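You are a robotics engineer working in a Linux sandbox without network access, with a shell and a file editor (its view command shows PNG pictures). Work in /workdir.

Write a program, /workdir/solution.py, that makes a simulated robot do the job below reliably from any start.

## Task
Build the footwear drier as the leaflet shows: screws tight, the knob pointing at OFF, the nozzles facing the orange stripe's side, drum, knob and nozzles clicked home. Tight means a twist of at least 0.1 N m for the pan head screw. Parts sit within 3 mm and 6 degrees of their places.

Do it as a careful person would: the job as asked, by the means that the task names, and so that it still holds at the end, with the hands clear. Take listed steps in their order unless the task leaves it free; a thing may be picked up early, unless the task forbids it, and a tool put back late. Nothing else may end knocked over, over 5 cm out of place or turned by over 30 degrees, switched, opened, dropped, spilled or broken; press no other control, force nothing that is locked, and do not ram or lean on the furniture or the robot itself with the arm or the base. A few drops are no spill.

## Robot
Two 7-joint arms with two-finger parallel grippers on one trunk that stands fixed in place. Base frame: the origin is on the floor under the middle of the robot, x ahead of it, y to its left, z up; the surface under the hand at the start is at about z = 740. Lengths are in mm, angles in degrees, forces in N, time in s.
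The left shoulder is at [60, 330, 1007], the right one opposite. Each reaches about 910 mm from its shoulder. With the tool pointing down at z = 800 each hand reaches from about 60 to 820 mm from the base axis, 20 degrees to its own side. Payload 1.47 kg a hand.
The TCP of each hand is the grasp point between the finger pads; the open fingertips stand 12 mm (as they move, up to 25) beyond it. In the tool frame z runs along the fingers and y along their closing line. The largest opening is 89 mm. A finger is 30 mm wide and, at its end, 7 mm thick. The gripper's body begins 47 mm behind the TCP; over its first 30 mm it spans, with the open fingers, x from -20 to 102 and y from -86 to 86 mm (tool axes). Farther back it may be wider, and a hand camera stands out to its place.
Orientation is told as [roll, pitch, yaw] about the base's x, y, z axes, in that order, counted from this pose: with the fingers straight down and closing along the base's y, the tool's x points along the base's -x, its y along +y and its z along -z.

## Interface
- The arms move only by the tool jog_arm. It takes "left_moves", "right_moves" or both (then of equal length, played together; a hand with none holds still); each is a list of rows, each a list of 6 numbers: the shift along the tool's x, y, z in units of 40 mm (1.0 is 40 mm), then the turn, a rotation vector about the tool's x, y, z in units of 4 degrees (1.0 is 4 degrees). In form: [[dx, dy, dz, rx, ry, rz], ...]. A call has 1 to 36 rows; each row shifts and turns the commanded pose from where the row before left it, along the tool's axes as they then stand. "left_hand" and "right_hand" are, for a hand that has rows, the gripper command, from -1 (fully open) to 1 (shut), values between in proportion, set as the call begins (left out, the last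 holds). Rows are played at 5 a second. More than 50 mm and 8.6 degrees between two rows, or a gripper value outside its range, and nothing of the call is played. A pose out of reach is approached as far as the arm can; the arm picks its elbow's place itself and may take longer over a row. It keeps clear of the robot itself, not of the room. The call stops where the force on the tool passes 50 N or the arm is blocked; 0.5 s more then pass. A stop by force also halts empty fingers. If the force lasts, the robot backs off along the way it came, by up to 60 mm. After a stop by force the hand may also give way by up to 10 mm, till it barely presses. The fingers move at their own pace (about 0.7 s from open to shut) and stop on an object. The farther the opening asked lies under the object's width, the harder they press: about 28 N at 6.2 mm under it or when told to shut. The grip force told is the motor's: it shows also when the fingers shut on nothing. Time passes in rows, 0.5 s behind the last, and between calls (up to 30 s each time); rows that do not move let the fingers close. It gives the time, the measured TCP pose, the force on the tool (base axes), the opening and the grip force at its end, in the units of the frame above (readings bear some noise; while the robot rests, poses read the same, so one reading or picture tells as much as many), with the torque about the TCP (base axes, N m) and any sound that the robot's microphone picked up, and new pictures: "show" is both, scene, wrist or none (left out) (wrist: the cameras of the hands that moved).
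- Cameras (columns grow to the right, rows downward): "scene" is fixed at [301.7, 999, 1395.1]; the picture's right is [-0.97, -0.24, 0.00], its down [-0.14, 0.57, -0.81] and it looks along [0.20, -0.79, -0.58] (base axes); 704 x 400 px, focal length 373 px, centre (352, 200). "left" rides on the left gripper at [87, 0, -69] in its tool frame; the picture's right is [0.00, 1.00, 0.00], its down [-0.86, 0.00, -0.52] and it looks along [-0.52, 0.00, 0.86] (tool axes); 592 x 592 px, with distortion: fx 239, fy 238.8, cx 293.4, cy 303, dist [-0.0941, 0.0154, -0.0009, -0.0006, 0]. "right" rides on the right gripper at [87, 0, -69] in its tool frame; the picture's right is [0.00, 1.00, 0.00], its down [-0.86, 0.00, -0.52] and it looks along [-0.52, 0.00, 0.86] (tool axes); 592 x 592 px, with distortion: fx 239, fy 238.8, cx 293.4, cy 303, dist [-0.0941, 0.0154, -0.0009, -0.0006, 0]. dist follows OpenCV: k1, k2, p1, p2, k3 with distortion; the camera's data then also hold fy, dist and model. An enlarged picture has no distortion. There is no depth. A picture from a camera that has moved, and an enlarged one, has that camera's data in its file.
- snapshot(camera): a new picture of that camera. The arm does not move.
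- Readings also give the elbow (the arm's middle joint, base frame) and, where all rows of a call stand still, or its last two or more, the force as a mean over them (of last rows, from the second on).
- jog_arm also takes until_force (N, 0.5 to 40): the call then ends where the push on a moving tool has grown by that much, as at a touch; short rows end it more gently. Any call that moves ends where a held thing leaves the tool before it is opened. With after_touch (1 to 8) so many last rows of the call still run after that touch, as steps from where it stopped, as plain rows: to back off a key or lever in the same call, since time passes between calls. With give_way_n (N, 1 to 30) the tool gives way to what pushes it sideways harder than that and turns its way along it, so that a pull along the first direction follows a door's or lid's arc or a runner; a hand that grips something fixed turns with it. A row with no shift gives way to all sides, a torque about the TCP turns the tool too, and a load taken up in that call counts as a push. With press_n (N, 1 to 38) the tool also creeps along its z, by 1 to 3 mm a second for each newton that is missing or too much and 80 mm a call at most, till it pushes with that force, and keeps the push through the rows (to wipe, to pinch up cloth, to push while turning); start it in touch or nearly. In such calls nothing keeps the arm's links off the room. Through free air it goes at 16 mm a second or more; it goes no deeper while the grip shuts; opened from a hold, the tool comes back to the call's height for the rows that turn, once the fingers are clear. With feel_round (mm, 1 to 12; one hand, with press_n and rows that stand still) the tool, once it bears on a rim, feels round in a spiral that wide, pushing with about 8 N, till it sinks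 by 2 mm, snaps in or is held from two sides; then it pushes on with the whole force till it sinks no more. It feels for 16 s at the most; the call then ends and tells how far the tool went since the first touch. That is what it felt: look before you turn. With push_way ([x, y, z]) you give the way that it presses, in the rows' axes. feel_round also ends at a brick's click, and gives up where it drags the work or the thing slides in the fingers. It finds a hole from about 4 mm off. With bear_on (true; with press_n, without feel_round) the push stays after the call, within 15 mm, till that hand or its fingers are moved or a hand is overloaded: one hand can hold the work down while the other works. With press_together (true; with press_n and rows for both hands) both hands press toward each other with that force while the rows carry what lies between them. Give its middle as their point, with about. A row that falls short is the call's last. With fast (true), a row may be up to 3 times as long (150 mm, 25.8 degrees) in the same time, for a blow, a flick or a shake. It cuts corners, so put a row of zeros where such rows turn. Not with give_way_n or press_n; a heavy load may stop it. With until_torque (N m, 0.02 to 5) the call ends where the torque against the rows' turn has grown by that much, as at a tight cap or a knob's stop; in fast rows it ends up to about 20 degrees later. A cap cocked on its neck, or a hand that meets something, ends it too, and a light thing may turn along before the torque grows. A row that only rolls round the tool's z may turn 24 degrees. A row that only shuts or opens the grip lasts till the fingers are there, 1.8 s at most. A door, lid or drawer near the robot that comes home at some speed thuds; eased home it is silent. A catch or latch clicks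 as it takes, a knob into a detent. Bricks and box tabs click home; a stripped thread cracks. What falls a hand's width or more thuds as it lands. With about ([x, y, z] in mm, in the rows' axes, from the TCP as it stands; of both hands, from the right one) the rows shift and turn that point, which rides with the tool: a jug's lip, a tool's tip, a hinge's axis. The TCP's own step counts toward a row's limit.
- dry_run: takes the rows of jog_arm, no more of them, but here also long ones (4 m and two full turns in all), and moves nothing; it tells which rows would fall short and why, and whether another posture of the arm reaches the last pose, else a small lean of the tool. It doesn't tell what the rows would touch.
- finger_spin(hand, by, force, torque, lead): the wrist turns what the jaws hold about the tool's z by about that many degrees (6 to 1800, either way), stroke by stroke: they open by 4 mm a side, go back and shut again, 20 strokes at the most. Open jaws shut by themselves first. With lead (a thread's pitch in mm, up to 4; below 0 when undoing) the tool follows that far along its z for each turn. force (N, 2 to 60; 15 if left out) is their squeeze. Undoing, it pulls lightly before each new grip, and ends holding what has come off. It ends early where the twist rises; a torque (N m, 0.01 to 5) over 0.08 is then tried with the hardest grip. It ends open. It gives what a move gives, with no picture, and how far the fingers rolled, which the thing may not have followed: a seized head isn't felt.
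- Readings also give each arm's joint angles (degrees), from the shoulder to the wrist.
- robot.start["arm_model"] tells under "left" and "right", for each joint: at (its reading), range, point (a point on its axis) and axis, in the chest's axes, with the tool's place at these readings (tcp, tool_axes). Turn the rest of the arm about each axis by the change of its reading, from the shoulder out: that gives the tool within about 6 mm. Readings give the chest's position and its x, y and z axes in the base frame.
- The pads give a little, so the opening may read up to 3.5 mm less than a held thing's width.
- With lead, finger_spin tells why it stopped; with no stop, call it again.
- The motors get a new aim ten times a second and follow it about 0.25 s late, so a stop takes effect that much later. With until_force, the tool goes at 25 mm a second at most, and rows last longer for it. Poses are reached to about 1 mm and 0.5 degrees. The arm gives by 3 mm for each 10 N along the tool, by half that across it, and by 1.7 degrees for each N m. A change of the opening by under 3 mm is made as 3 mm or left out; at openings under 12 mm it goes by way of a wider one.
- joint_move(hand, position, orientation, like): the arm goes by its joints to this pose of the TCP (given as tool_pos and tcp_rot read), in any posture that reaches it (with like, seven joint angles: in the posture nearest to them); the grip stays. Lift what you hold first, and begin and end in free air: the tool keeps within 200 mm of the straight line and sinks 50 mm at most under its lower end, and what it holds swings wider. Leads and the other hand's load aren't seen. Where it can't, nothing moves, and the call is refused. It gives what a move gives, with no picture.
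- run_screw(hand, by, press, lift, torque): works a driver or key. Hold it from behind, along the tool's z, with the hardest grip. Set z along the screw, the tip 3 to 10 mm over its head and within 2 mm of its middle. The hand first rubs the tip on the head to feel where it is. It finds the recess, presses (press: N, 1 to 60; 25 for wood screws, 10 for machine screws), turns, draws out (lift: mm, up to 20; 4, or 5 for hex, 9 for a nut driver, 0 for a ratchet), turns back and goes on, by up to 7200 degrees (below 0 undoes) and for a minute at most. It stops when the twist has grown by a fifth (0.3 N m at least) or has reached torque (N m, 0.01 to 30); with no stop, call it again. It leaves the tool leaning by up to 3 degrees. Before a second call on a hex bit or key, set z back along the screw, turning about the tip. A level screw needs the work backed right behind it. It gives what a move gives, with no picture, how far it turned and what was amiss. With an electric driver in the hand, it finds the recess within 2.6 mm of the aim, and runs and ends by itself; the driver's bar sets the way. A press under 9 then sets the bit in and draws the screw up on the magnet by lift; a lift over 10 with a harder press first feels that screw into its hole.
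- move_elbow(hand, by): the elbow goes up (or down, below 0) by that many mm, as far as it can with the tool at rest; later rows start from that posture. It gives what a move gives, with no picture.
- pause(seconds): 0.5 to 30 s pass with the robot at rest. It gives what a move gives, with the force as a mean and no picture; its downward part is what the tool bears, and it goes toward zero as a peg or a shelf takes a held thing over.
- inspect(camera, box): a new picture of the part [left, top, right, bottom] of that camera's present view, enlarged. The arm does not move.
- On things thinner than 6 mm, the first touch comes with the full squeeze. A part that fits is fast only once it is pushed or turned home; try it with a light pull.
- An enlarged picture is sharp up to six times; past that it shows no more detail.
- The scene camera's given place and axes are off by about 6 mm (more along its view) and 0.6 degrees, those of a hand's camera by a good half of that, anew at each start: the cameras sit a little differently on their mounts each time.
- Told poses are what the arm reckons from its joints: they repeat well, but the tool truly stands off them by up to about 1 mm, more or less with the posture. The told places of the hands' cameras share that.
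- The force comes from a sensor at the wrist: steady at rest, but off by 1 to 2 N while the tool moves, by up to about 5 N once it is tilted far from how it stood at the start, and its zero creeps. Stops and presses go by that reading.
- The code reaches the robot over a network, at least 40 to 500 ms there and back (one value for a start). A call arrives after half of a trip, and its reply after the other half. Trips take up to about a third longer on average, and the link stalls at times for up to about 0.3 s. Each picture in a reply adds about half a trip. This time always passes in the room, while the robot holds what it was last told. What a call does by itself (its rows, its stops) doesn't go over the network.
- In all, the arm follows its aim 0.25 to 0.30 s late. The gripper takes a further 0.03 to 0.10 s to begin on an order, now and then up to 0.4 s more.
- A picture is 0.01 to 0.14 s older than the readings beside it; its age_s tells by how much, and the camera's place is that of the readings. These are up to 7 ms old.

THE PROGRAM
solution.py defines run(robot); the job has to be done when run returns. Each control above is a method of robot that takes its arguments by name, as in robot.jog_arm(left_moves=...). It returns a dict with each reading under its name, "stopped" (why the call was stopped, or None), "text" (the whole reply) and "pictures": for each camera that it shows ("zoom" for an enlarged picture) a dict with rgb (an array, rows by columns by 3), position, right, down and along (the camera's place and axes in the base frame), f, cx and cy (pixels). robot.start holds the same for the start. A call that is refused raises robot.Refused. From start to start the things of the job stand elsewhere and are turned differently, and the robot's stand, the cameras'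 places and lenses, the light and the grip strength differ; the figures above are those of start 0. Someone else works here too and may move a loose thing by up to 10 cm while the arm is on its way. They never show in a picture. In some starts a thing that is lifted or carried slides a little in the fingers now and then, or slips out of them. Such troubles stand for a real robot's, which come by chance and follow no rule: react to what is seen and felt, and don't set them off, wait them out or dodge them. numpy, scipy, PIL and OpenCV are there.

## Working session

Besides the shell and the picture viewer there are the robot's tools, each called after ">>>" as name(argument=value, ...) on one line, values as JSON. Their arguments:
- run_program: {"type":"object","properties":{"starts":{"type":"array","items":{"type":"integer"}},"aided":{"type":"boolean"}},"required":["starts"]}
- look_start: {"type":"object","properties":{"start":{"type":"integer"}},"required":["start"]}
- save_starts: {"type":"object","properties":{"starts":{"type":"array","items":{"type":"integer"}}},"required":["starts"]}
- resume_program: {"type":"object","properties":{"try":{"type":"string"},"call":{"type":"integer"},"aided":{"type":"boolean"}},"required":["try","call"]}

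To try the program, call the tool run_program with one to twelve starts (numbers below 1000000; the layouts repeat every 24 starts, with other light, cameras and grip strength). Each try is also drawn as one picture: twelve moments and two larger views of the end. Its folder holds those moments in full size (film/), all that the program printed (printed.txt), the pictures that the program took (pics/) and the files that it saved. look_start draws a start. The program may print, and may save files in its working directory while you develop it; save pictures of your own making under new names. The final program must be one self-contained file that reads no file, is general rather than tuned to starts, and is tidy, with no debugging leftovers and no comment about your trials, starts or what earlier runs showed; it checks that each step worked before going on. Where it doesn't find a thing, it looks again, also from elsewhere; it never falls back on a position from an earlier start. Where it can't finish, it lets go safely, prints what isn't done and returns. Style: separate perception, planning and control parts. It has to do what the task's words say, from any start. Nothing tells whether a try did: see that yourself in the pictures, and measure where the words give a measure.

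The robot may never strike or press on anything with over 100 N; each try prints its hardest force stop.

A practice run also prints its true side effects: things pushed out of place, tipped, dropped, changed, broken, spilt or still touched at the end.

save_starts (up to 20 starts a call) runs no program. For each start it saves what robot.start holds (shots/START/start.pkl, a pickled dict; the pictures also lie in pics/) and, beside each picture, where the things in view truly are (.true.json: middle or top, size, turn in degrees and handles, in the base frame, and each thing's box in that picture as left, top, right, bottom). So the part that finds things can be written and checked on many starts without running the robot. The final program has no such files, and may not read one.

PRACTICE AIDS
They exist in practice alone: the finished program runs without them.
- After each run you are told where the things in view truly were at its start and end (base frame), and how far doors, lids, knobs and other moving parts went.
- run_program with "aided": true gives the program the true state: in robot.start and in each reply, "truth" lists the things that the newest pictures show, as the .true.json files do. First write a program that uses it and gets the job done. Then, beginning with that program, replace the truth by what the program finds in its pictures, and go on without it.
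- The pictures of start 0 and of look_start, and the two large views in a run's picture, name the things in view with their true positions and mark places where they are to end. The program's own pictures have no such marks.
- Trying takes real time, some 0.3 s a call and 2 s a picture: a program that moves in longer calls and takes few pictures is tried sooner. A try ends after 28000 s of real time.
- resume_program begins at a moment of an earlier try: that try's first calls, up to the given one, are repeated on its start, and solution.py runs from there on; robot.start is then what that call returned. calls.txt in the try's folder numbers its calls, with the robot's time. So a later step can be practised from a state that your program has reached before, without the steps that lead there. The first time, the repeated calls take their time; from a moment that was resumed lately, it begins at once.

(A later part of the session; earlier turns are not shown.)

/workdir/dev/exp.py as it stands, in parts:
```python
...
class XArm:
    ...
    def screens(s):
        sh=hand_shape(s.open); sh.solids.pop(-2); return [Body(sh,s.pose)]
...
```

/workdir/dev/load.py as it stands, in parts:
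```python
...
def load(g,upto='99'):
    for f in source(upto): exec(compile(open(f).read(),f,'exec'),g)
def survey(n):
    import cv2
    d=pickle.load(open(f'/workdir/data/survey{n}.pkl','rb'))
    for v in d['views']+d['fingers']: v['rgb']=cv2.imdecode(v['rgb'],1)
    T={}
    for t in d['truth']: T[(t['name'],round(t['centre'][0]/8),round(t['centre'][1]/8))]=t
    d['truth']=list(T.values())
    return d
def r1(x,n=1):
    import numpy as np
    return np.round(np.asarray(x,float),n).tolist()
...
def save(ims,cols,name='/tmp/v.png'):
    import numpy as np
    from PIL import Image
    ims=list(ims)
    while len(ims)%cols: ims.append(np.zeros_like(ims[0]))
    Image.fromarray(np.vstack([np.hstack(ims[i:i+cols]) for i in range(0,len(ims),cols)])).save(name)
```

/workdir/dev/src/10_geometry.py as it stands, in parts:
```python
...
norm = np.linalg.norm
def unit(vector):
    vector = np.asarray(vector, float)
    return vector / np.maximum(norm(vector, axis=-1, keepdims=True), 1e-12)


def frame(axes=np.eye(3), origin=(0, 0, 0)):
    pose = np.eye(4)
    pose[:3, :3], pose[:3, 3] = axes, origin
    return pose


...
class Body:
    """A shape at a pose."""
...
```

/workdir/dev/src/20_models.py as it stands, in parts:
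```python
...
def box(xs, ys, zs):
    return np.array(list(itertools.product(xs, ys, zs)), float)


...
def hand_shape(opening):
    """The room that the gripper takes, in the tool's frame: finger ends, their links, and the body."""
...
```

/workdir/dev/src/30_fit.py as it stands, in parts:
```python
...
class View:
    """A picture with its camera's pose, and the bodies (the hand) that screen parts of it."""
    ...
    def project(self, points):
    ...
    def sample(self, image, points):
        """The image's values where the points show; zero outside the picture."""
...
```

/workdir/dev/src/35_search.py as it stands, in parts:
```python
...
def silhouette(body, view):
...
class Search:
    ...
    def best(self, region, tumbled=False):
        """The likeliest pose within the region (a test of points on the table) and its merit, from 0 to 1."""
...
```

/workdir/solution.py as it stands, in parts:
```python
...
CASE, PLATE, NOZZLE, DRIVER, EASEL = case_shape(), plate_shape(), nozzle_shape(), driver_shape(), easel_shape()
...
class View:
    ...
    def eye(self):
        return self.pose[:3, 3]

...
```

>>> run_program(starts=[0,1,2,3,4,5,6,7,8,9,10,11], aided=true)

```text
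start 0: the program ran to its end; ended at 76 s after 53 calls; force stops 0; side effects: none; picture: runs/026_start0/film.png
truly, at the start (base frame, mm): drier case middle [693.0, 137.0, 769.0], turned 93.0 degrees; blower motor middle [554.0, 74.0, 755.0], turned -84.0 degrees; clockwork timer middle [407.0, 290.0, 771.0], turned 99.0 degrees; air filter middle [451.0, 46.0, 760.0], turned -29.0 degrees; heater block middle [532.0, 156.0, 760.0], turned 17.0 degrees; heater block middle [416.0, -130.0, 760.0], turned -77.0 degrees; socket plate middle [650.0, 458.0, 755.0], turned 179.0 degrees; scent pod middle [502.0, 382.0, 752.0], turned -112.0 degrees; long pipe middle [722.0, -224.0, 830.0], turned -88.0 degrees; long pipe middle [720.0, -160.0, 830.0], turned -88.0 degrees; short pipe middle [700.0, -347.0, 790.0], turned 9.0 degrees; short pipe middle [480.0, 195.0, 790.0], turned 31.0 degrees; blower drum middle [403.0, 202.0, 748.0], turned -160.0 degrees; pan head screw middle [512.0, 646.0, 744.0], turned 103.0 degrees; pan head screw middle [464.0, 589.0, 744.0], turned -103.0 degrees; timer knob middle [565.0, 260.0, 748.0], turned 122.0 degrees
truly, at the end (base frame, mm): drier case middle [693.0, 137.0, 769.0], turned 93.0 degrees; blower motor middle [554.0, 74.0, 755.0], turned -84.0 degrees; clockwork timer middle [407.0, 290.0, 771.0], turned 99.0 degrees; air filter middle [451.0, 46.0, 760.0], turned -29.0 degrees; heater block middle [532.0, 156.0, 760.0], turned 17.0 degrees; heater block middle [416.0, -130.0, 760.0], turned -77.0 degrees; socket plate middle [650.0, 458.0, 755.0], turned 179.0 degrees; scent pod middle [502.0, 382.0, 752.0], turned -112.0 degrees; long pipe middle [722.0, -224.0, 830.0], turned -88.0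 degrees; long pipe middle [720.0, -160.0, 830.0], turned -88.0 degrees; short pipe middle [700.0, -347.0, 790.0], turned 9.0 degrees; short pipe middle [480.0, 195.0, 790.0], turned 31.0 degrees; blower drum middle [403.0, 202.0, 748.0], turned -160.0 degrees; pan head screw middle [512.0, 646.0, 744.0], turned 103.0 degrees; pan head screw middle [464.0, 589.0, 744.0], turned -103.0 degrees; timer knob middle [565.0, 260.0, 748.0], turned 122.0 degrees

start 1: the program ran to its end; ended at 84 s after 53 calls; force stops 0; side effects: none; picture: runs/026_start1/film.png
truly, at the start (base frame, mm): drier case middle [683.0, 215.0, 769.0], turned -92.0 degrees; blower motor middle [402.0, 159.0, 755.0], turned 94.0 degrees; clockwork timer middle [508.0, -41.0, 771.0], turned -86.0 degrees; air filter middle [494.0, 50.0, 760.0], turned 27.0 degrees; heater block middle [479.0, 148.0, 760.0], turned 119.0 degrees; heater block middle [551.0, -221.0, 760.0], turned 20.0 degrees; socket plate middle [718.0, 459.0, 755.0], turned -88.0 degrees; scent pod middle [435.0, 402.0, 752.0], turned -179.0 degrees; long pipe middle [706.0, -187.0, 830.0], turned -90.0 degrees; long pipe middle [706.0, -123.0, 830.0], turned -90.0 degrees; short pipe middle [785.0, -42.0, 790.0], turned 153.0 degrees; short pipe middle [708.0, 71.0, 783.0], turned -170.0 degrees; blower drum middle [482.0, 225.0, 748.0], turned 28.0 degrees; pan head screw middle [446.0, 477.0, 744.0], turned 166.0 degrees; pan head screw middle [492.0, 552.0, 756.0], turned 65.0 degrees; timer knob middle [522.0, 382.0, 748.0], turned -12.0 degrees
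truly, at the end (base frame, mm): drier case middle [683.0, 215.0, 769.0], turned -92.0 degrees; blower motor middle [402.0, 159.0, 755.0], turned 94.0 degrees; clockwork timer middle [508.0, -41.0, 771.0], turned -86.0 degrees; air filter middle [494.0, 50.0, 760.0], turned 27.0 degrees; heater block middle [479.0, 148.0, 760.0], turned 119.0 degrees; heater block middle [551.0, -221.0, 760.0], turned 20.0 degrees; socket plate middle [718.0, 459.0, 755.0], turned -88.0 degrees; scent pod middle [435.0, 402.0, 752.0], turned -179.0 degrees; long pipe middle [706.0, -187.0, 830.0], turned -90.0 degrees; long pipe middle [706.0, -123.0, 830.0], turned -90.0 degrees; short pipe middle [785.0, -42.0, 790.0], turned 153.0 degrees; short pipe middle [708.0, 71.0, 783.0], turned -170.0 degrees; blower drum middle [482.0, 225.0, 748.0], turned 28.0 degrees; pan head screw middle [446.0, 477.0, 744.0], turned 166.0 degrees; pan head screw middle [492.0, 552.0, 756.0], turned 65.0 degrees; timer knob middle [522.0, 382.0, 748.0], turned -12.0 degrees

start 2: the program ran to its end; ended at 87 s after 53 calls; force stops 0; side effects: none; picture: runs/026_start2/film.png
truly, at the start (base frame, mm): drier case middle [641.0, 339.0, 769.0], turned 105.0 degrees; blower motor middle [441.0, 350.0, 755.0], turned 57.0 degrees; clockwork timer middle [555.0, 552.0, 771.0], turned -161.0 degrees; air filter middle [537.0, 166.0, 760.0], turned 6.0 degrees; heater block middle [468.0, 18.0, 760.0], turned -88.0 degrees; heater block middle [505.0, 72.0, 760.0], turned -31.0 degrees; socket plate middle [688.0, 599.0, 755.0], turned 90.0 degrees; scent pod middle [510.0, 756.0, 752.0], turned 61.0 degrees; long pipe middle [673.0, -132.0, 830.0], turned -87.0 degrees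; long pipe middle [670.0, -68.0, 830.0], turned -87.0 degrees; short pipe middle [810.0, 32.0, 790.0], turned -131.0 degrees; short pipe middle [568.0, 113.0, 790.0], turned -23.0 degrees; blower drum middle [469.0, 238.0, 748.0], turned 52.0 degrees; pan head screw middle [574.0, 720.0, 744.0], turned -44.0 degrees; pan head screw middle [505.0, 521.0, 744.0], turned -85.0 degrees; timer knob middle [417.0, 501.0, 748.0], turned -33.0 degrees
truly, at the end (base frame, mm): drier case middle [641.0, 339.0, 769.0], turned 105.0 degrees; blower motor middle [441.0, 350.0, 755.0], turned 57.0 degrees; clockwork timer middle [555.0, 552.0, 771.0], turned -161.0 degrees; air filter middle [537.0, 166.0, 760.0], turned 6.0 degrees; heater block middle [468.0, 18.0, 760.0], turned -88.0 degrees; heater block middle [505.0, 72.0, 760.0], turned -31.0 degrees; socket plate middle [688.0, 599.0, 755.0], turned 90.0 degrees; scent pod middle [510.0, 756.0, 752.0], turned 61.0 degrees; long pipe middle [673.0, -132.0, 830.0], turned -87.0 degrees; long pipe middle [670.0, -68.0, 830.0], turned -87.0 degrees; short pipe middle [810.0, 32.0, 790.0], turned -131.0 degrees; short pipe middle [568.0, 113.0, 790.0], turned -23.0 degrees; blower drum middle [469.0, 238.0, 748.0], turned 52.0 degrees; pan head screw middle [574.0, 720.0, 744.0], turned -44.0 degrees; pan head screw middle [505.0, 521.0, 744.0], turned -85.0 degrees; timer knob middle [417.0, 501.0, 748.0], turned -33.0 degrees

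start 3: the program ran to its end; ended at 72 s after 53 calls; force stops 0; side effects: none; picture: runs/026_start3/film.png
truly, at the start (base frame, mm): drier case middle [642.0, 128.0, 769.0], turned -94.0 degrees; blower motor middle [435.0, 377.0, 755.0], turned 168.0 degrees; clockwork timer middle [443.0, 114.0, 771.0], turned 91.0 degrees; air filter middle [459.0, 63.0, 760.0], turned -17.0 degrees; heater block middle [827.0, -94.0, 760.0], turned 42.0 degrees; heater block middle [519.0, -70.0, 760.0], turned -153.0 degrees; socket plate middle [704.0, 426.0, 755.0], turned 89.0 degrees; scent pod middle [383.0, 488.0, 752.0], turned 59.0 degrees; long pipe middle [715.0, -241.0, 830.0], turned -91.0 degrees; long pipe middle [716.0, -177.0, 830.0], turned -91.0 degrees; short pipe middle [724.0, -318.0, 790.0], turned -92.0 degrees; short pipe middle [706.0, 276.0, 790.0], turned 173.0 degrees; blower drum middle [494.0, 225.0, 748.0], turned 106.0 degrees; pan head screw middle [455.0, 645.0, 744.0], turned -49.0 degrees; pan head screw middle [513.0, 481.0, 756.0], turned 88.0 degrees; timer knob middle [429.0, 295.0, 748.0], turned -165.0 degrees
truly, at the end (base frame, mm): drier case middle [642.0, 128.0, 769.0], turned -94.0 degrees; blower motor middle [435.0, 377.0, 755.0], turned 168.0 degrees; clockwork timer middle [443.0, 114.0, 771.0], turned 91.0 degrees; air filter middle [459.0, 63.0, 760.0], turned -17.0 degrees; heater block middle [827.0, -94.0, 760.0], turned 42.0 degrees; heater block middle [519.0, -70.0, 760.0], turned -153.0 degrees; socket plate middle [704.0, 426.0, 755.0], turned 89.0 degrees; scent pod middle [383.0, 488.0, 752.0], turned 59.0 degrees; long pipe middle [715.0, -241.0, 830.0], turned -91.0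 degrees; long pipe middle [716.0, -177.0, 830.0], turned -91.0 degrees; short pipe middle [724.0, -318.0, 790.0], turned -92.0 degrees; short pipe middle [706.0, 276.0, 790.0], turned 173.0 degrees; blower drum middle [494.0, 225.0, 748.0], turned 106.0 degrees; pan head screw middle [455.0, 645.0, 744.0], turned -49.0 degrees; pan head screw middle [513.0, 481.0, 756.0], turned 88.0 degrees; timer knob middle [429.0, 295.0, 748.0], turned -165.0 degrees

start 4: the program ran to its end; ended at 84 s after 53 calls; force stops 0; side effects: none; picture: runs/026_start4/film.png
truly, at the start (base frame, mm): drier case middle [648.0, 238.0, 769.0], turned -91.0 degrees; blower motor middle [453.0, 19.0, 755.0], turned 149.0 degrees; clockwork timer middle [434.0, 442.0, 771.0], turned 91.0 degrees; air filter middle [505.0, 118.0, 760.0], turned -19.0 degrees; heater block middle [405.0, -132.0, 760.0], turned 141.0 degrees; heater block middle [491.0, 245.0, 760.0], turned 167.0 degrees; socket plate middle [686.0, 504.0, 755.0], turned 86.0 degrees; scent pod middle [511.0, 334.0, 752.0], turned -98.0 degrees; long pipe middle [737.0, -164.0, 830.0], turned -94.0 degrees; long pipe middle [741.0, -100.0, 830.0], turned -94.0 degrees; short pipe middle [700.0, 90.0, 790.0], turned -53.0 degrees; short pipe middle [664.0, -132.0, 790.0], turned 174.0 degrees; blower drum middle [395.0, 218.0, 748.0], turned 16.0 degrees; pan head screw middle [513.0, 689.0, 744.0], turned -110.0 degrees; pan head screw middle [415.0, 507.0, 744.0], turned -136.0 degrees; timer knob middle [507.0, 484.0, 748.0], turned 151.0 degrees
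truly, at the end (base frame, mm): drier case middle [648.0, 238.0, 769.0], turned -91.0 degrees; blower motor middle [453.0, 19.0, 755.0], turned 149.0 degrees; clockwork timer middle [434.0, 442.0, 771.0], turned 91.0 degrees; air filter middle [505.0, 118.0, 760.0], turned -19.0 degrees; heater block middle [405.0, -132.0, 760.0], turned 141.0 degrees; heater block middle [491.0, 245.0, 760.0], turned 167.0 degrees; socket plate middle [686.0, 504.0, 755.0], turned 86.0 degrees; scent pod middle [511.0, 334.0, 752.0], turned -98.0 degrees; long pipe middle [737.0, -164.0, 830.0], turned -94.0 degrees; long pipe middle [741.0, -100.0, 830.0], turned -94.0 degrees; short pipe middle [700.0, 90.0, 790.0], turned -53.0 degrees; short pipe middle [664.0, -132.0, 790.0], turned 174.0 degrees; blower drum middle [395.0, 218.0, 748.0], turned 16.0 degrees; pan head screw middle [513.0, 689.0, 744.0], turned -110.0 degrees; pan head screw middle [415.0, 507.0, 744.0], turned -136.0 degrees; timer knob middle [507.0, 484.0, 748.0], turned 151.0 degrees

start 5: the program ran to its end; ended at 65 s after 53 calls; force stops 0; side effects: none; picture: runs/026_start5/film.png
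truly, at the start (base frame, mm): drier case middle [680.0, 250.0, 769.0], turned -90.0 degrees; blower motor middle [475.0, 375.0, 755.0], turned -179.0 degrees; clockwork timer middle [532.0, 301.0, 771.0], turned -62.0 degrees; air filter middle [479.0, 103.0, 760.0], turned -21.0 degrees; heater block middle [499.0, -9.0, 760.0], turned -129.0 degrees; heater block middle [572.0, -55.0, 760.0], turned -135.0 degrees; socket plate middle [713.0, 519.0, 755.0], turned 82.0 degrees; scent pod middle [489.0, 435.0, 752.0], turned -135.0 degrees; long pipe middle [760.0, -126.0, 830.0], turned -90.0 degrees; long pipe middle [760.0, -62.0, 830.0], turned -90.0 degrees; short pipe middle [861.0, -31.0, 790.0], turned -144.0 degrees; short pipe middle [559.0, 33.0, 790.0], turned 104.0 degrees; blower drum middle [532.0, 202.0, 748.0], turned -73.0 degrees; pan head screw middle [503.0, 684.0, 744.0], turned 20.0 degrees; pan head screw middle [428.0, 473.0, 744.0], turned 169.0 degrees; timer knob middle [564.0, 433.0, 748.0], turned 54.0 degrees
truly, at the end (base frame, mm): drier case middle [680.0, 250.0, 769.0], turned -90.0 degrees; blower motor middle [475.0, 375.0, 755.0], turned -179.0 degrees; clockwork timer middle [532.0, 301.0, 771.0], turned -62.0 degrees; air filter middle [479.0, 103.0, 760.0], turned -21.0 degrees; heater block middle [499.0, -9.0, 760.0], turned -129.0 degrees; heater block middle [572.0, -55.0, 760.0], turned -135.0 degrees; socket plate middle [713.0, 519.0, 755.0], turned 82.0 degrees; scent pod middle [489.0, 435.0, 752.0], turned -135.0 degrees; long pipe middle [760.0, -126.0, 830.0], turned -90.0 degrees; long pipe middle [760.0, -62.0, 830.0], turned -90.0 degrees; short pipe middle [861.0, -31.0, 790.0], turned -144.0 degrees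; short pipe middle [559.0, 33.0, 790.0], turned 104.0 degrees; blower drum middle [532.0, 202.0, 748.0], turned -73.0 degrees; pan head screw middle [503.0, 684.0, 744.0], turned 20.0 degrees; pan head screw middle [428.0, 473.0, 744.0], turned 169.0 degrees; timer knob middle [564.0, 433.0, 748.0], turned 54.0 degrees

start 6: the program ran to its end; ended at 74 s after 53 calls; force stops 0; side effects: none; picture: runs/026_start6/film.png
truly, at the start (base frame, mm): drier case middle [670.0, 190.0, 769.0], turned 93.0 degrees; blower motor middle [469.0, 291.0, 755.0], turned 53.0 degrees; clockwork timer middle [518.0, 116.0, 771.0], turned -117.0 degrees; air filter middle [565.0, 15.0, 760.0], turned 21.0 degrees; heater block middle [468.0, 4.0, 760.0], turned -163.0 degrees; heater block middle [579.0, -53.0, 760.0], turned 152.0 degrees; socket plate middle [737.0, 492.0, 755.0], turned -93.0 degrees; scent pod middle [506.0, 676.0, 752.0], turned 158.0 degrees; long pipe middle [785.0, -192.0, 830.0], turned -85.0 degrees; long pipe middle [780.0, -129.0, 830.0], turned -85.0 degrees; short pipe middle [826.0, 112.0, 790.0], turned -6.0 degrees; short pipe middle [462.0, -110.0, 790.0], turned 130.0 degrees; blower drum middle [479.0, 218.0, 748.0], turned -165.0 degrees; pan head screw middle [541.0, 466.0, 744.0], turned 59.0 degrees; pan head screw middle [585.0, 338.0, 744.0], turned 119.0 degrees; timer knob middle [493.0, 359.0, 748.0], turned -150.0 degrees
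truly, at the end (base frame, mm): drier case middle [670.0, 190.0, 769.0], turned 93.0 degrees; blower motor middle [469.0, 291.0, 755.0], turned 53.0 degrees; clockwork timer middle [518.0, 116.0, 771.0], turned -117.0 degrees; air filter middle [565.0, 15.0, 760.0], turned 21.0 degrees; heater block middle [468.0, 4.0, 760.0], turned -163.0 degrees; heater block middle [579.0, -53.0, 760.0], turned 152.0 degrees; socket plate middle [737.0, 492.0, 755.0], turned -93.0 degrees; scent pod middle [506.0, 676.0, 752.0], turned 158.0 degrees; long pipe middle [785.0, -192.0, 830.0], turned -85.0 degrees; long pipe middle [780.0, -129.0, 830.0], turned -85.0 degrees; short pipe middle [826.0, 112.0, 790.0], turned -6.0 degrees; short pipe middle [462.0, -110.0, 790.0], turned 130.0 degrees; blower drum middle [479.0, 218.0, 748.0], turned -165.0 degrees; pan head screw middle [541.0, 466.0, 744.0], turned 59.0 degrees; pan head screw middle [585.0, 338.0, 744.0], turned 119.0 degrees; timer knob middle [493.0, 359.0, 748.0], turned -150.0 degrees

start 7: the program ran to its end; ended at 71 s after 53 calls; force stops 0; side effects: none; picture: runs/026_start7/film.png
truly, at the start (base frame, mm): drier case middle [710.0, 279.0, 769.0], turned -91.0 degrees; blower motor middle [490.0, 207.0, 755.0], turned -128.0 degrees; clockwork timer middle [585.0, 134.0, 771.0], turned -82.0 degrees; air filter middle [513.0, 64.0, 760.0], turned -13.0 degrees; heater block middle [621.0, -59.0, 760.0], turned 0.0 degrees; heater block middle [530.0, -143.0, 760.0], turned 67.0 degrees; socket plate middle [768.0, 620.0, 755.0], turned 59.0 degrees; scent pod middle [496.0, 295.0, 752.0], turned 135.0 degrees; long pipe middle [760.0, -126.0, 830.0], turned -90.0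 degrees; long pipe middle [760.0, -62.0, 830.0], turned -90.0 degrees; short pipe middle [842.0, -219.0, 790.0], turned 48.0 degrees; short pipe middle [546.0, -60.0, 790.0], turned -61.0 degrees; blower drum middle [571.0, 260.0, 748.0], turned 85.0 degrees; pan head screw middle [491.0, 692.0, 744.0], turned -24.0 degrees; pan head screw middle [510.0, 503.0, 744.0], turned 151.0 degrees; timer knob middle [456.0, 400.0, 748.0], turned 59.0 degrees
truly, at the end (base frame, mm): drier case middle [710.0, 279.0, 769.0], turned -91.0 degrees; blower motor middle [490.0, 207.0, 755.0], turned -128.0 degrees; clockwork timer middle [585.0, 134.0, 771.0], turned -82.0 degrees; air filter middle [513.0, 64.0, 760.0], turned -13.0 degrees; heater block middle [621.0, -59.0, 760.0], turned 0.0 degrees; heater block middle [530.0, -143.0, 760.0], turned 67.0 degrees; socket plate middle [768.0, 620.0, 755.0], turned 59.0 degrees; scent pod middle [496.0, 295.0, 752.0], turned 135.0 degrees; long pipe middle [760.0, -126.0, 830.0], turned -90.0 degrees; long pipe middle [760.0, -62.0, 830.0], turned -90.0 degrees; short pipe middle [842.0, -219.0, 790.0], turned 48.0 degrees; short pipe middle [546.0, -60.0, 790.0], turned -61.0 degrees; blower drum middle [571.0, 260.0, 748.0], turned 85.0 degrees; pan head screw middle [491.0, 692.0, 744.0], turned -24.0 degrees; pan head screw middle [510.0, 503.0, 744.0], turned 151.0 degrees; timer knob middle [456.0, 400.0, 748.0], turned 59.0 degrees

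start 8: the program ran to its end; ended at 73 s after 53 calls; force stops 0; side effects: none; picture: runs/026_start8/film.png
truly, at the start (base frame, mm): drier case middle [660.0, 136.0, 769.0], turned -176.0 degrees; blower motor middle [467.0, 219.0, 755.0], turned 37.0 degrees; clockwork timer middle [464.0, 348.0, 771.0], turned 173.0 degrees; air filter middle [468.0, -4.0, 760.0], turned -18.0 degrees; heater block middle [416.0, -72.0, 760.0], turned 129.0 degrees; heater block middle [695.0, -323.0, 760.0], turned 51.0 degrees; socket plate middle [657.0, 440.0, 755.0], turned -98.0 degrees; scent pod middle [401.0, 120.0, 752.0], turned -69.0 degrees; long pipe middle [745.0, -217.0, 830.0], turned -80.0 degrees; long pipe middle [733.0, -154.0, 830.0], turned -80.0 degrees; short pipe middle [582.0, -11.0, 790.0], turned -176.0 degrees; short pipe middle [733.0, 284.0, 790.0], turned -94.0 degrees; blower drum middle [470.0, 98.0, 748.0], turned -164.0 degrees; pan head screw middle [458.0, 439.0, 756.0], turned 8.0 degrees; pan head screw middle [537.0, 360.0, 744.0], turned 93.0 degrees; timer knob middle [392.0, 343.0, 748.0], turned -155.0 degrees
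truly, at the end (base frame, mm): drier case middle [660.0, 136.0, 769.0], turned -176.0 degrees; blower motor middle [467.0, 219.0, 755.0], turned 37.0 degrees; clockwork timer middle [464.0, 348.0, 771.0], turned 173.0 degrees; air filter middle [468.0, -4.0, 760.0], turned -18.0 degrees; heater block middle [416.0, -72.0, 760.0], turned 129.0 degrees; heater block middle [695.0, -323.0, 760.0], turned 51.0 degrees; socket plate middle [657.0, 440.0, 755.0], turned -98.0 degrees; scent pod middle [401.0, 120.0, 752.0], turned -69.0 degrees; long pipe middle [745.0, -217.0, 830.0], turned -80.0 degrees; long pipe middle [733.0, -154.0, 830.0], turned -80.0 degrees; short pipe middle [582.0, -11.0, 790.0], turned -176.0 degrees; short pipe middle [733.0, 284.0, 790.0], turned -94.0 degrees; blower drum middle [470.0, 98.0, 748.0], turned -164.0 degrees; pan head screw middle [458.0, 439.0, 756.0], turned 8.0 degrees; pan head screw middle [537.0, 360.0, 744.0], turned 93.0 degrees; timer knob middle [392.0, 343.0, 748.0], turned -155.0 degrees

start 9: the program ran to its end; ended at 68 s after 53 calls; force stops 0; side effects: none; picture: runs/026_start9/film.png
truly, at the start (base frame, mm): drier case middle [754.0, 175.0, 769.0], turned -168.0 degrees; blower motor middle [561.0, 140.0, 755.0], turned 92.0 degrees; clockwork timer middle [616.0, 378.0, 771.0], turned -104.0 degrees; air filter middle [563.0, 35.0, 760.0], turned -14.0 degrees; heater block middle [569.0, -39.0, 760.0], turned -176.0 degrees; heater block middle [494.0, 163.0, 760.0], turned -45.0 degrees; socket plate middle [787.0, 421.0, 755.0], turned 88.0 degrees; scent pod middle [573.0, 714.0, 752.0], turned 84.0 degrees; long pipe middle [806.0, -199.0, 830.0], turned -89.0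 degrees; long pipe middle [805.0, -135.0, 830.0], turned -89.0 degrees; short pipe middle [522.0, -75.0, 790.0], turned -91.0 degrees; short pipe middle [691.0, -231.0, 790.0], turned -19.0 degrees; blower drum middle [560.0, 271.0, 748.0], turned -121.0 degrees; pan head screw middle [673.0, 454.0, 744.0], turned 100.0 degrees; pan head screw middle [626.0, 459.0, 744.0], turned 174.0 degrees; timer knob middle [514.0, 376.0, 748.0], turned 90.0 degrees
truly, at the end (base frame, mm): drier case middle [754.0, 175.0, 769.0], turned -168.0 degrees; blower motor middle [561.0, 140.0, 755.0], turned 92.0 degrees; clockwork timer middle [616.0, 378.0, 771.0], turned -104.0 degrees; air filter middle [563.0, 35.0, 760.0], turned -14.0 degrees; heater block middle [569.0, -39.0, 760.0], turned -176.0 degrees; heater block middle [494.0, 163.0, 760.0], turned -45.0 degrees; socket plate middle [787.0, 421.0, 755.0], turned 88.0 degrees; scent pod middle [573.0, 714.0, 752.0], turned 84.0 degrees; long pipe middle [806.0, -199.0, 830.0], turned -89.0 degrees; long pipe middle [805.0, -135.0, 830.0], turned -89.0 degrees; short pipe middle [522.0, -75.0, 790.0], turned -91.0 degrees; short pipe middle [691.0, -231.0, 790.0], turned -19.0 degrees; blower drum middle [560.0, 271.0, 748.0], turned -121.0 degrees; pan head screw middle [673.0, 454.0, 744.0], turned 100.0 degrees; pan head screw middle [626.0, 459.0, 744.0], turned 174.0 degrees; timer knob middle [514.0, 376.0, 748.0], turned 90.0 degrees

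start 10: the program ran to its end; ended at 65 s after 53 calls; force stops 0; side effects: none; picture: runs/026_start10/film.png
truly, at the start (base frame, mm): drier case middle [696.0, 194.0, 769.0], turned -87.0 degrees; blower motor middle [456.0, 149.0, 755.0], turned 104.0 degrees; clockwork timer middle [508.0, -247.0, 771.0], turned -11.0 degrees; air filter middle [497.0, 7.0, 760.0], turned 5.0 degrees; heater block middle [452.0, -119.0, 760.0], turned -58.0 degrees; heater block middle [547.0, 60.0, 760.0], turned 5.0 degrees; socket plate middle [697.0, 441.0, 755.0], turned -3.0 degrees; scent pod middle [479.0, 215.0, 752.0], turned 3.0 degrees; long pipe middle [752.0, -188.0, 830.0], turned -87.0 degrees; long pipe middle [750.0, -124.0, 830.0], turned -87.0 degrees; short pipe middle [578.0, -227.0, 790.0], turned -9.0 degrees; short pipe middle [832.0, -37.0, 790.0], turned 78.0 degrees; blower drum middle [550.0, 300.0, 748.0], turned 157.0 degrees; pan head screw middle [491.0, 614.0, 744.0], turned -157.0 degrees; pan head screw middle [453.0, 546.0, 744.0], turned -130.0 degrees; timer knob middle [555.0, 215.0, 748.0], turned -62.0 degrees
truly, at the end (base frame, mm): drier case middle [696.0, 194.0, 769.0], turned -87.0 degrees; blower motor middle [456.0, 149.0, 755.0], turned 104.0 degrees; clockwork timer middle [508.0, -247.0, 771.0], turned -11.0 degrees; air filter middle [497.0, 7.0, 760.0], turned 5.0 degrees; heater block middle [452.0, -119.0, 760.0], turned -58.0 degrees; heater block middle [547.0, 60.0, 760.0], turned 5.0 degrees; socket plate middle [697.0, 441.0, 755.0], turned -3.0 degrees; scent pod middle [479.0, 215.0, 752.0], turned 3.0 degrees; long pipe middle [752.0, -188.0, 830.0], turned -87.0 degrees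; long pipe middle [750.0, -124.0, 830.0], turned -87.0 degrees; short pipe middle [578.0, -227.0, 790.0], turned -9.0 degrees; short pipe middle [832.0, -37.0, 790.0], turned 78.0 degrees; blower drum middle [550.0, 300.0, 748.0], turned 157.0 degrees; pan head screw middle [491.0, 614.0, 744.0], turned -157.0 degrees; pan head screw middle [453.0, 546.0, 744.0], turned -130.0 degrees; timer knob middle [555.0, 215.0, 748.0], turned -62.0 degrees

start 11: the program ran to its end; ended at 91 s after 53 calls; force stops 0; side effects: none; picture: runs/026_start11/film.png
truly, at the start (base frame, mm): drier case middle [619.0, 190.0, 769.0], turned -93.0 degrees; blower motor middle [367.0, 220.0, 755.0], turned -34.0 degrees; clockwork timer middle [488.0, -62.0, 771.0], turned -164.0 degrees; air filter middle [411.0, -3.0, 760.0], turned 21.0 degrees; heater block middle [372.0, -125.0, 760.0], turned 84.0 degrees; heater block middle [489.0, 120.0, 760.0], turned 169.0 degrees; socket plate middle [619.0, 446.0, 755.0], turned -171.0 degrees; scent pod middle [390.0, 398.0, 752.0], turned -171.0 degrees; long pipe middle [650.0, -164.0, 830.0], turned -92.0 degrees; long pipe middle [651.0, -100.0, 830.0], turned -92.0 degrees; short pipe middle [772.0, -81.0, 790.0], turned 13.0 degrees; short pipe middle [416.0, 99.0, 790.0], turned -121.0 degrees; blower drum middle [455.0, 217.0, 748.0], turned -1.0 degrees; pan head screw middle [437.0, 522.0, 756.0], turned 101.0 degrees; pan head screw middle [365.0, 457.0, 744.0], turned -73.0 degrees; timer knob middle [412.0, 302.0, 748.0], turned -78.0 degrees
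truly, at the end (base frame, mm): drier case middle [619.0, 190.0, 769.0], turned -93.0 degrees; blower motor middle [367.0, 220.0, 755.0], turned -34.0 degrees; clockwork timer middle [488.0, -62.0, 771.0], turned -164.0 degrees; air filter middle [411.0, -3.0, 760.0], turned 21.0 degrees; heater block middle [372.0, -125.0, 760.0], turned 84.0 degrees; heater block middle [489.0, 120.0, 760.0], turned 169.0 degrees; socket plate middle [619.0, 446.0, 755.0], turned -171.0 degrees; scent pod middle [390.0, 398.0, 752.0], turned -171.0 degrees; long pipe middle [650.0, -164.0, 830.0], turned -92.0 degrees; long pipe middle [651.0, -100.0, 830.0], turned -92.0 degrees; short pipe middle [772.0, -81.0, 790.0], turned 13.0 degrees; short pipe middle [416.0, 99.0, 790.0], turned -121.0 degrees; blower drum middle [455.0, 217.0, 748.0], turned -1.0 degrees; pan head screw middle [437.0, 522.0, 756.0], turned 101.0 degrees; pan head screw middle [365.0, 457.0, 744.0], turned -73.0 degrees; timer knob middle [412.0, 302.0, 748.0], turned -78.0 degrees
```

```bash
cd /workdir; for i in $(seq 0 11); do cp runs/026_start$i/survey.pkl data/survey$i.pkl; done; tail -6 runs/026_start0/log.txt | cut -c1-110
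cat > /tmp/ortho.py <<'E'
import sys; sys.path.insert(0,'/workdir/dev')
from load import *
load(globals(),'35')
def told(p):
    l,_,r=np.linalg.svd(np.c_[p['right'],p['down'],p['along']]); return frame(l@r,p['position'])
ims=[]
for n in map(int,sys.argv[1:]):
    d=survey(n); vs=[View(p,told(p),[Body(hand_shape(89),p['tool'])]) for p in d['views']]
    xs,ys=np.arange(1050,290,-1.6),np.arange(900,-500,-1.6); P=box(xs,ys,(750,)); best=np.full(len(P),1e9); img=np.zeros((len(P),3),np.uint8)
    for v in vs:
        m=silhouette(v.screens[0],View.__new__(View)) if 0 else None
        v.labels=np.zeros(v.rgb.shape[:2],np.uint8); free=1-cv2.dilate(silhouette(v.screens[0],v),np.ones((9,9),np.uint8))
        dd=norm(P[:,:2]-v.eye[:2],axis=1)+1e10*(v.sample(free,P)==0); k=dd<best; best[k]=dd[k]; img[k]=v.sample(v.rgb,P[k])
    ims.append(img.reshape(len(xs),len(ys),3))
save(ims,2)
E
python /tmp/ortho.py 1 3 7 9 10 11
```

```text
53.0 l at [330.5, 479.6, 1098.4] [0.1, 0.0, 180.0] F [0.1, -0.1, 0.1] T [0.01, 0.0, 0.0] o 88.8 0.1   
57.5 r at [399.7, -59.8, 1059.3] [0.1, 27.8, 179.8] F [0.1, -0.5, 0.3] T [0.08, 0.03, 0.04] o 88.8 0.1   
63.2 r at [640.3, -129.7, 1058.8] [0.1, 28.0, -179.8] F [0.2, -0.2, 0.4] T [0.03, 0.05, 0.02] o 88.8 0.1   
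67.2 r at [640.5, -349.6, 1059.2] [0.1, 28.0, -179.8] F [0.0, -0.0, 0.3] T [0.01, 0.04, 0.01] o 88.8 0.1   
71.6 r at [400.5, -329.5, 1059.3] [0.1, 28.0, -179.8] F [0.2, -0.3, 0.2] T [0.0, 0.02, 0.0] o 88.8 0.0   
75.3 r at [300.2, -419.1, 1099.7] [-0.1, 0.0, 179.9] F [-0.2, 0.1, -0.2] T [0.02, -0.05, 0.0] o 88.8 0.1   
```

View /tmp/v.png

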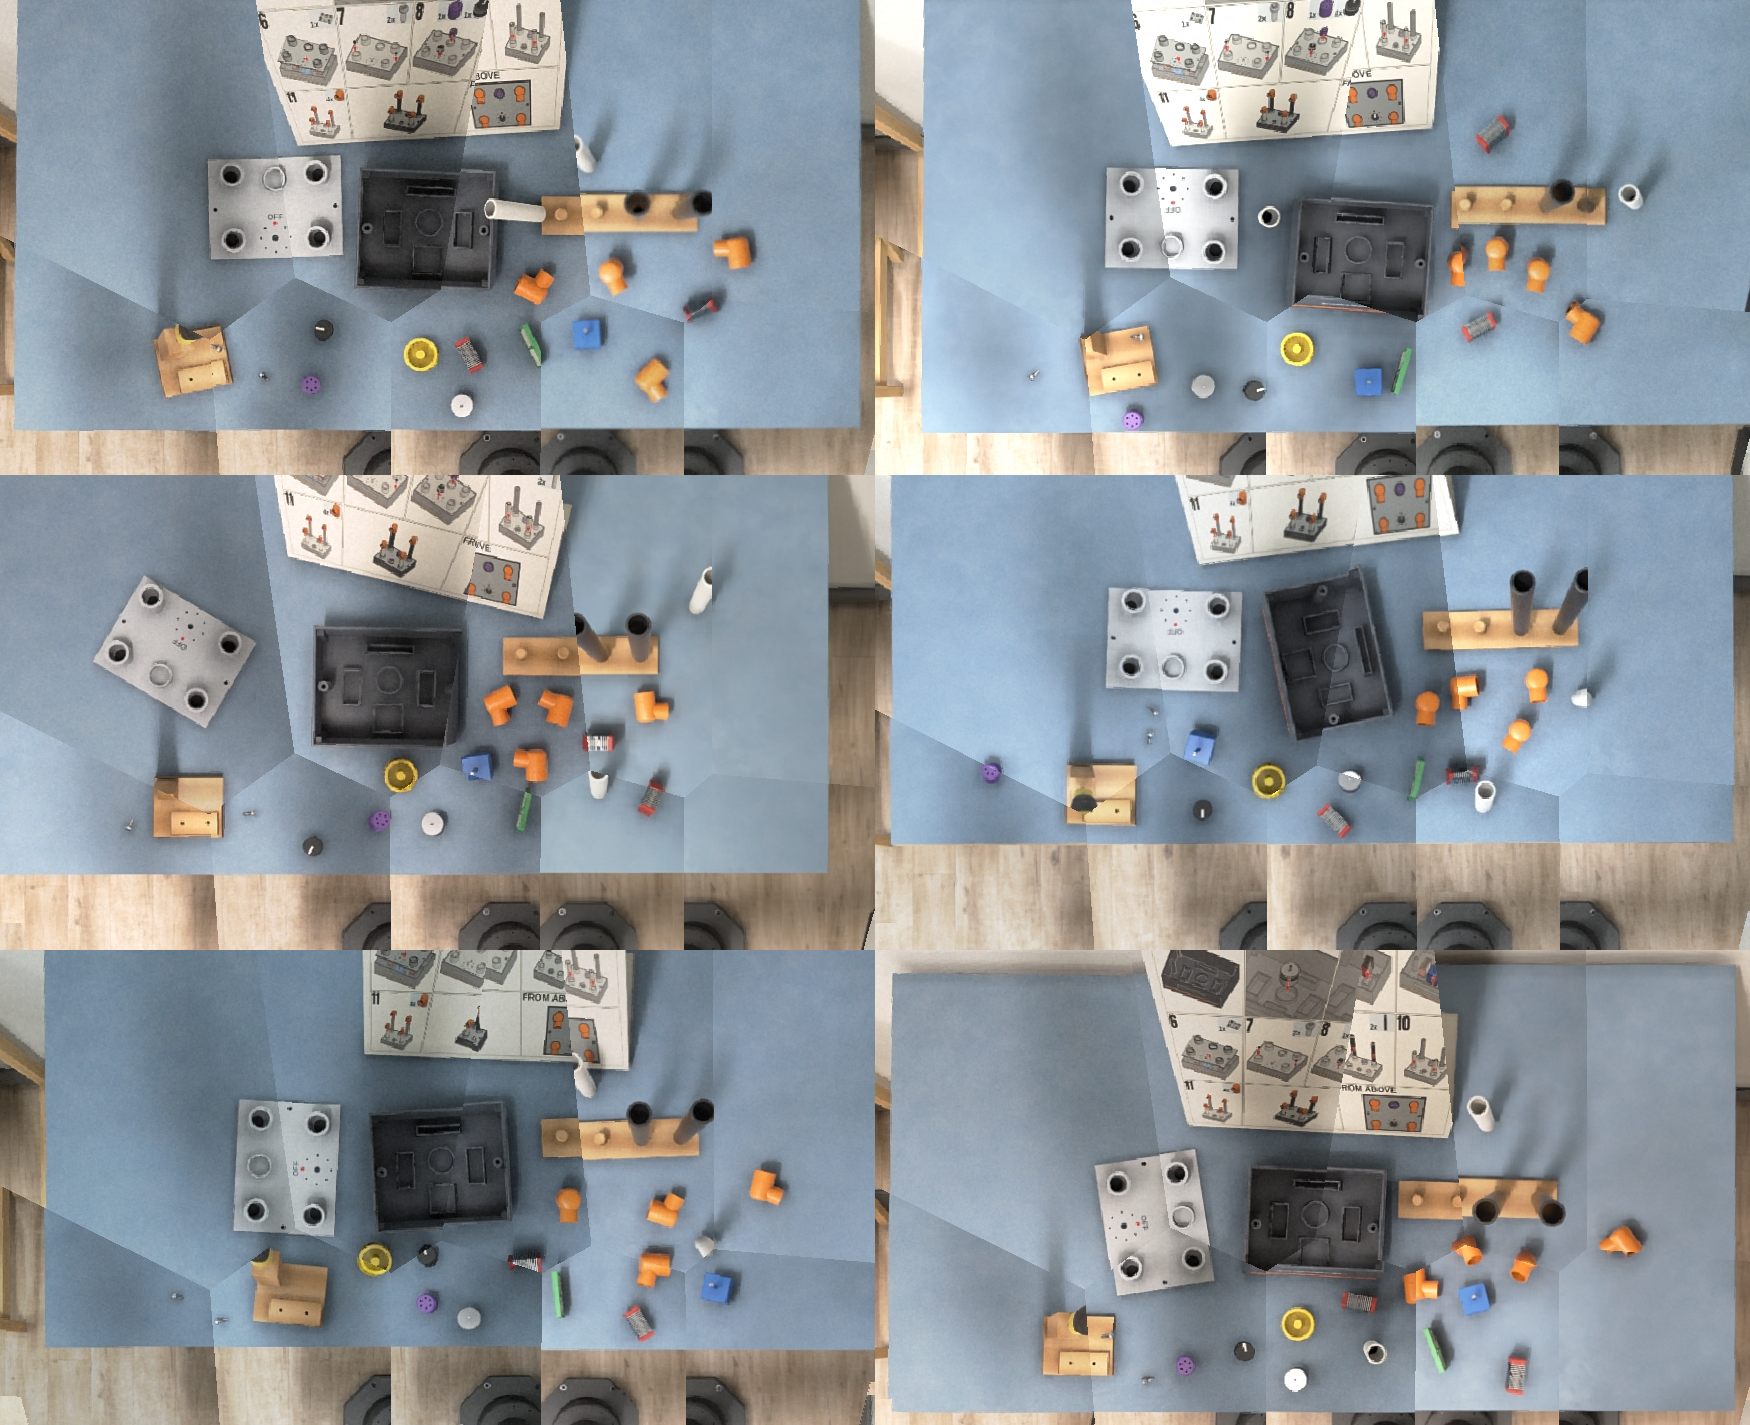

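```bash
cd /workdir; cat > /tmp/t.py <<'E'
import sys; sys.path.insert(0,'/workdir/dev')
from load import *
load(globals(),'35')
def told(p):
    l,_,r=np.linalg.svd(np.c_[p['right'],p['down'],p['along']]); return frame(l@r,p['position'])
ims=[]
for n,c,idx in ((11,(540,-90,760),(4,5,6,7)),(3,(610,-30,760),(4,5,6,7))):
    d=survey(n)
    for i in idx:
        p=d['views'][i]; v=View(p,told(p)); u=v.project(np.array(c,float)).astype(int); u=np.clip(u,75,516)
        ims.append(cv2.resize(v.rgb[u[1]-75:u[1]+75,u[0]-75:u[0]+75],None,fx=2.8,fy=2.8,interpolation=cv2.INTER_CUBIC))
save(ims,4)
H=ConvexHull(NOZZLE.shape.corners); print(NOZZLE.heart)
# local minima of height of heart
D=unit(np.random.default_rng(0).normal(size=(200000,3))); h=((NOZZLE.shape.corners[H.vertices]-NOZZLE.heart)@D.T).max(0)
t=cKDTree(D); 
for i in np.argsort(h)[:60000]:
    if h[i]<=h[t.query_ball_point(D[i],.15)].min(): print(r1(D[i],2),r1(h[i]))
E
python /tmp/t.py
```

```text
[-1.38465575e-03 -7.35555466e+00  2.39290162e+01]
[-1.0, -0.09, -0.0] 15.8
[1.0, -0.09, 0.01] 15.9
[-0.04, 0.05, 1.0] 22.6
[0.0, -0.0, -1.0] 24.0
```

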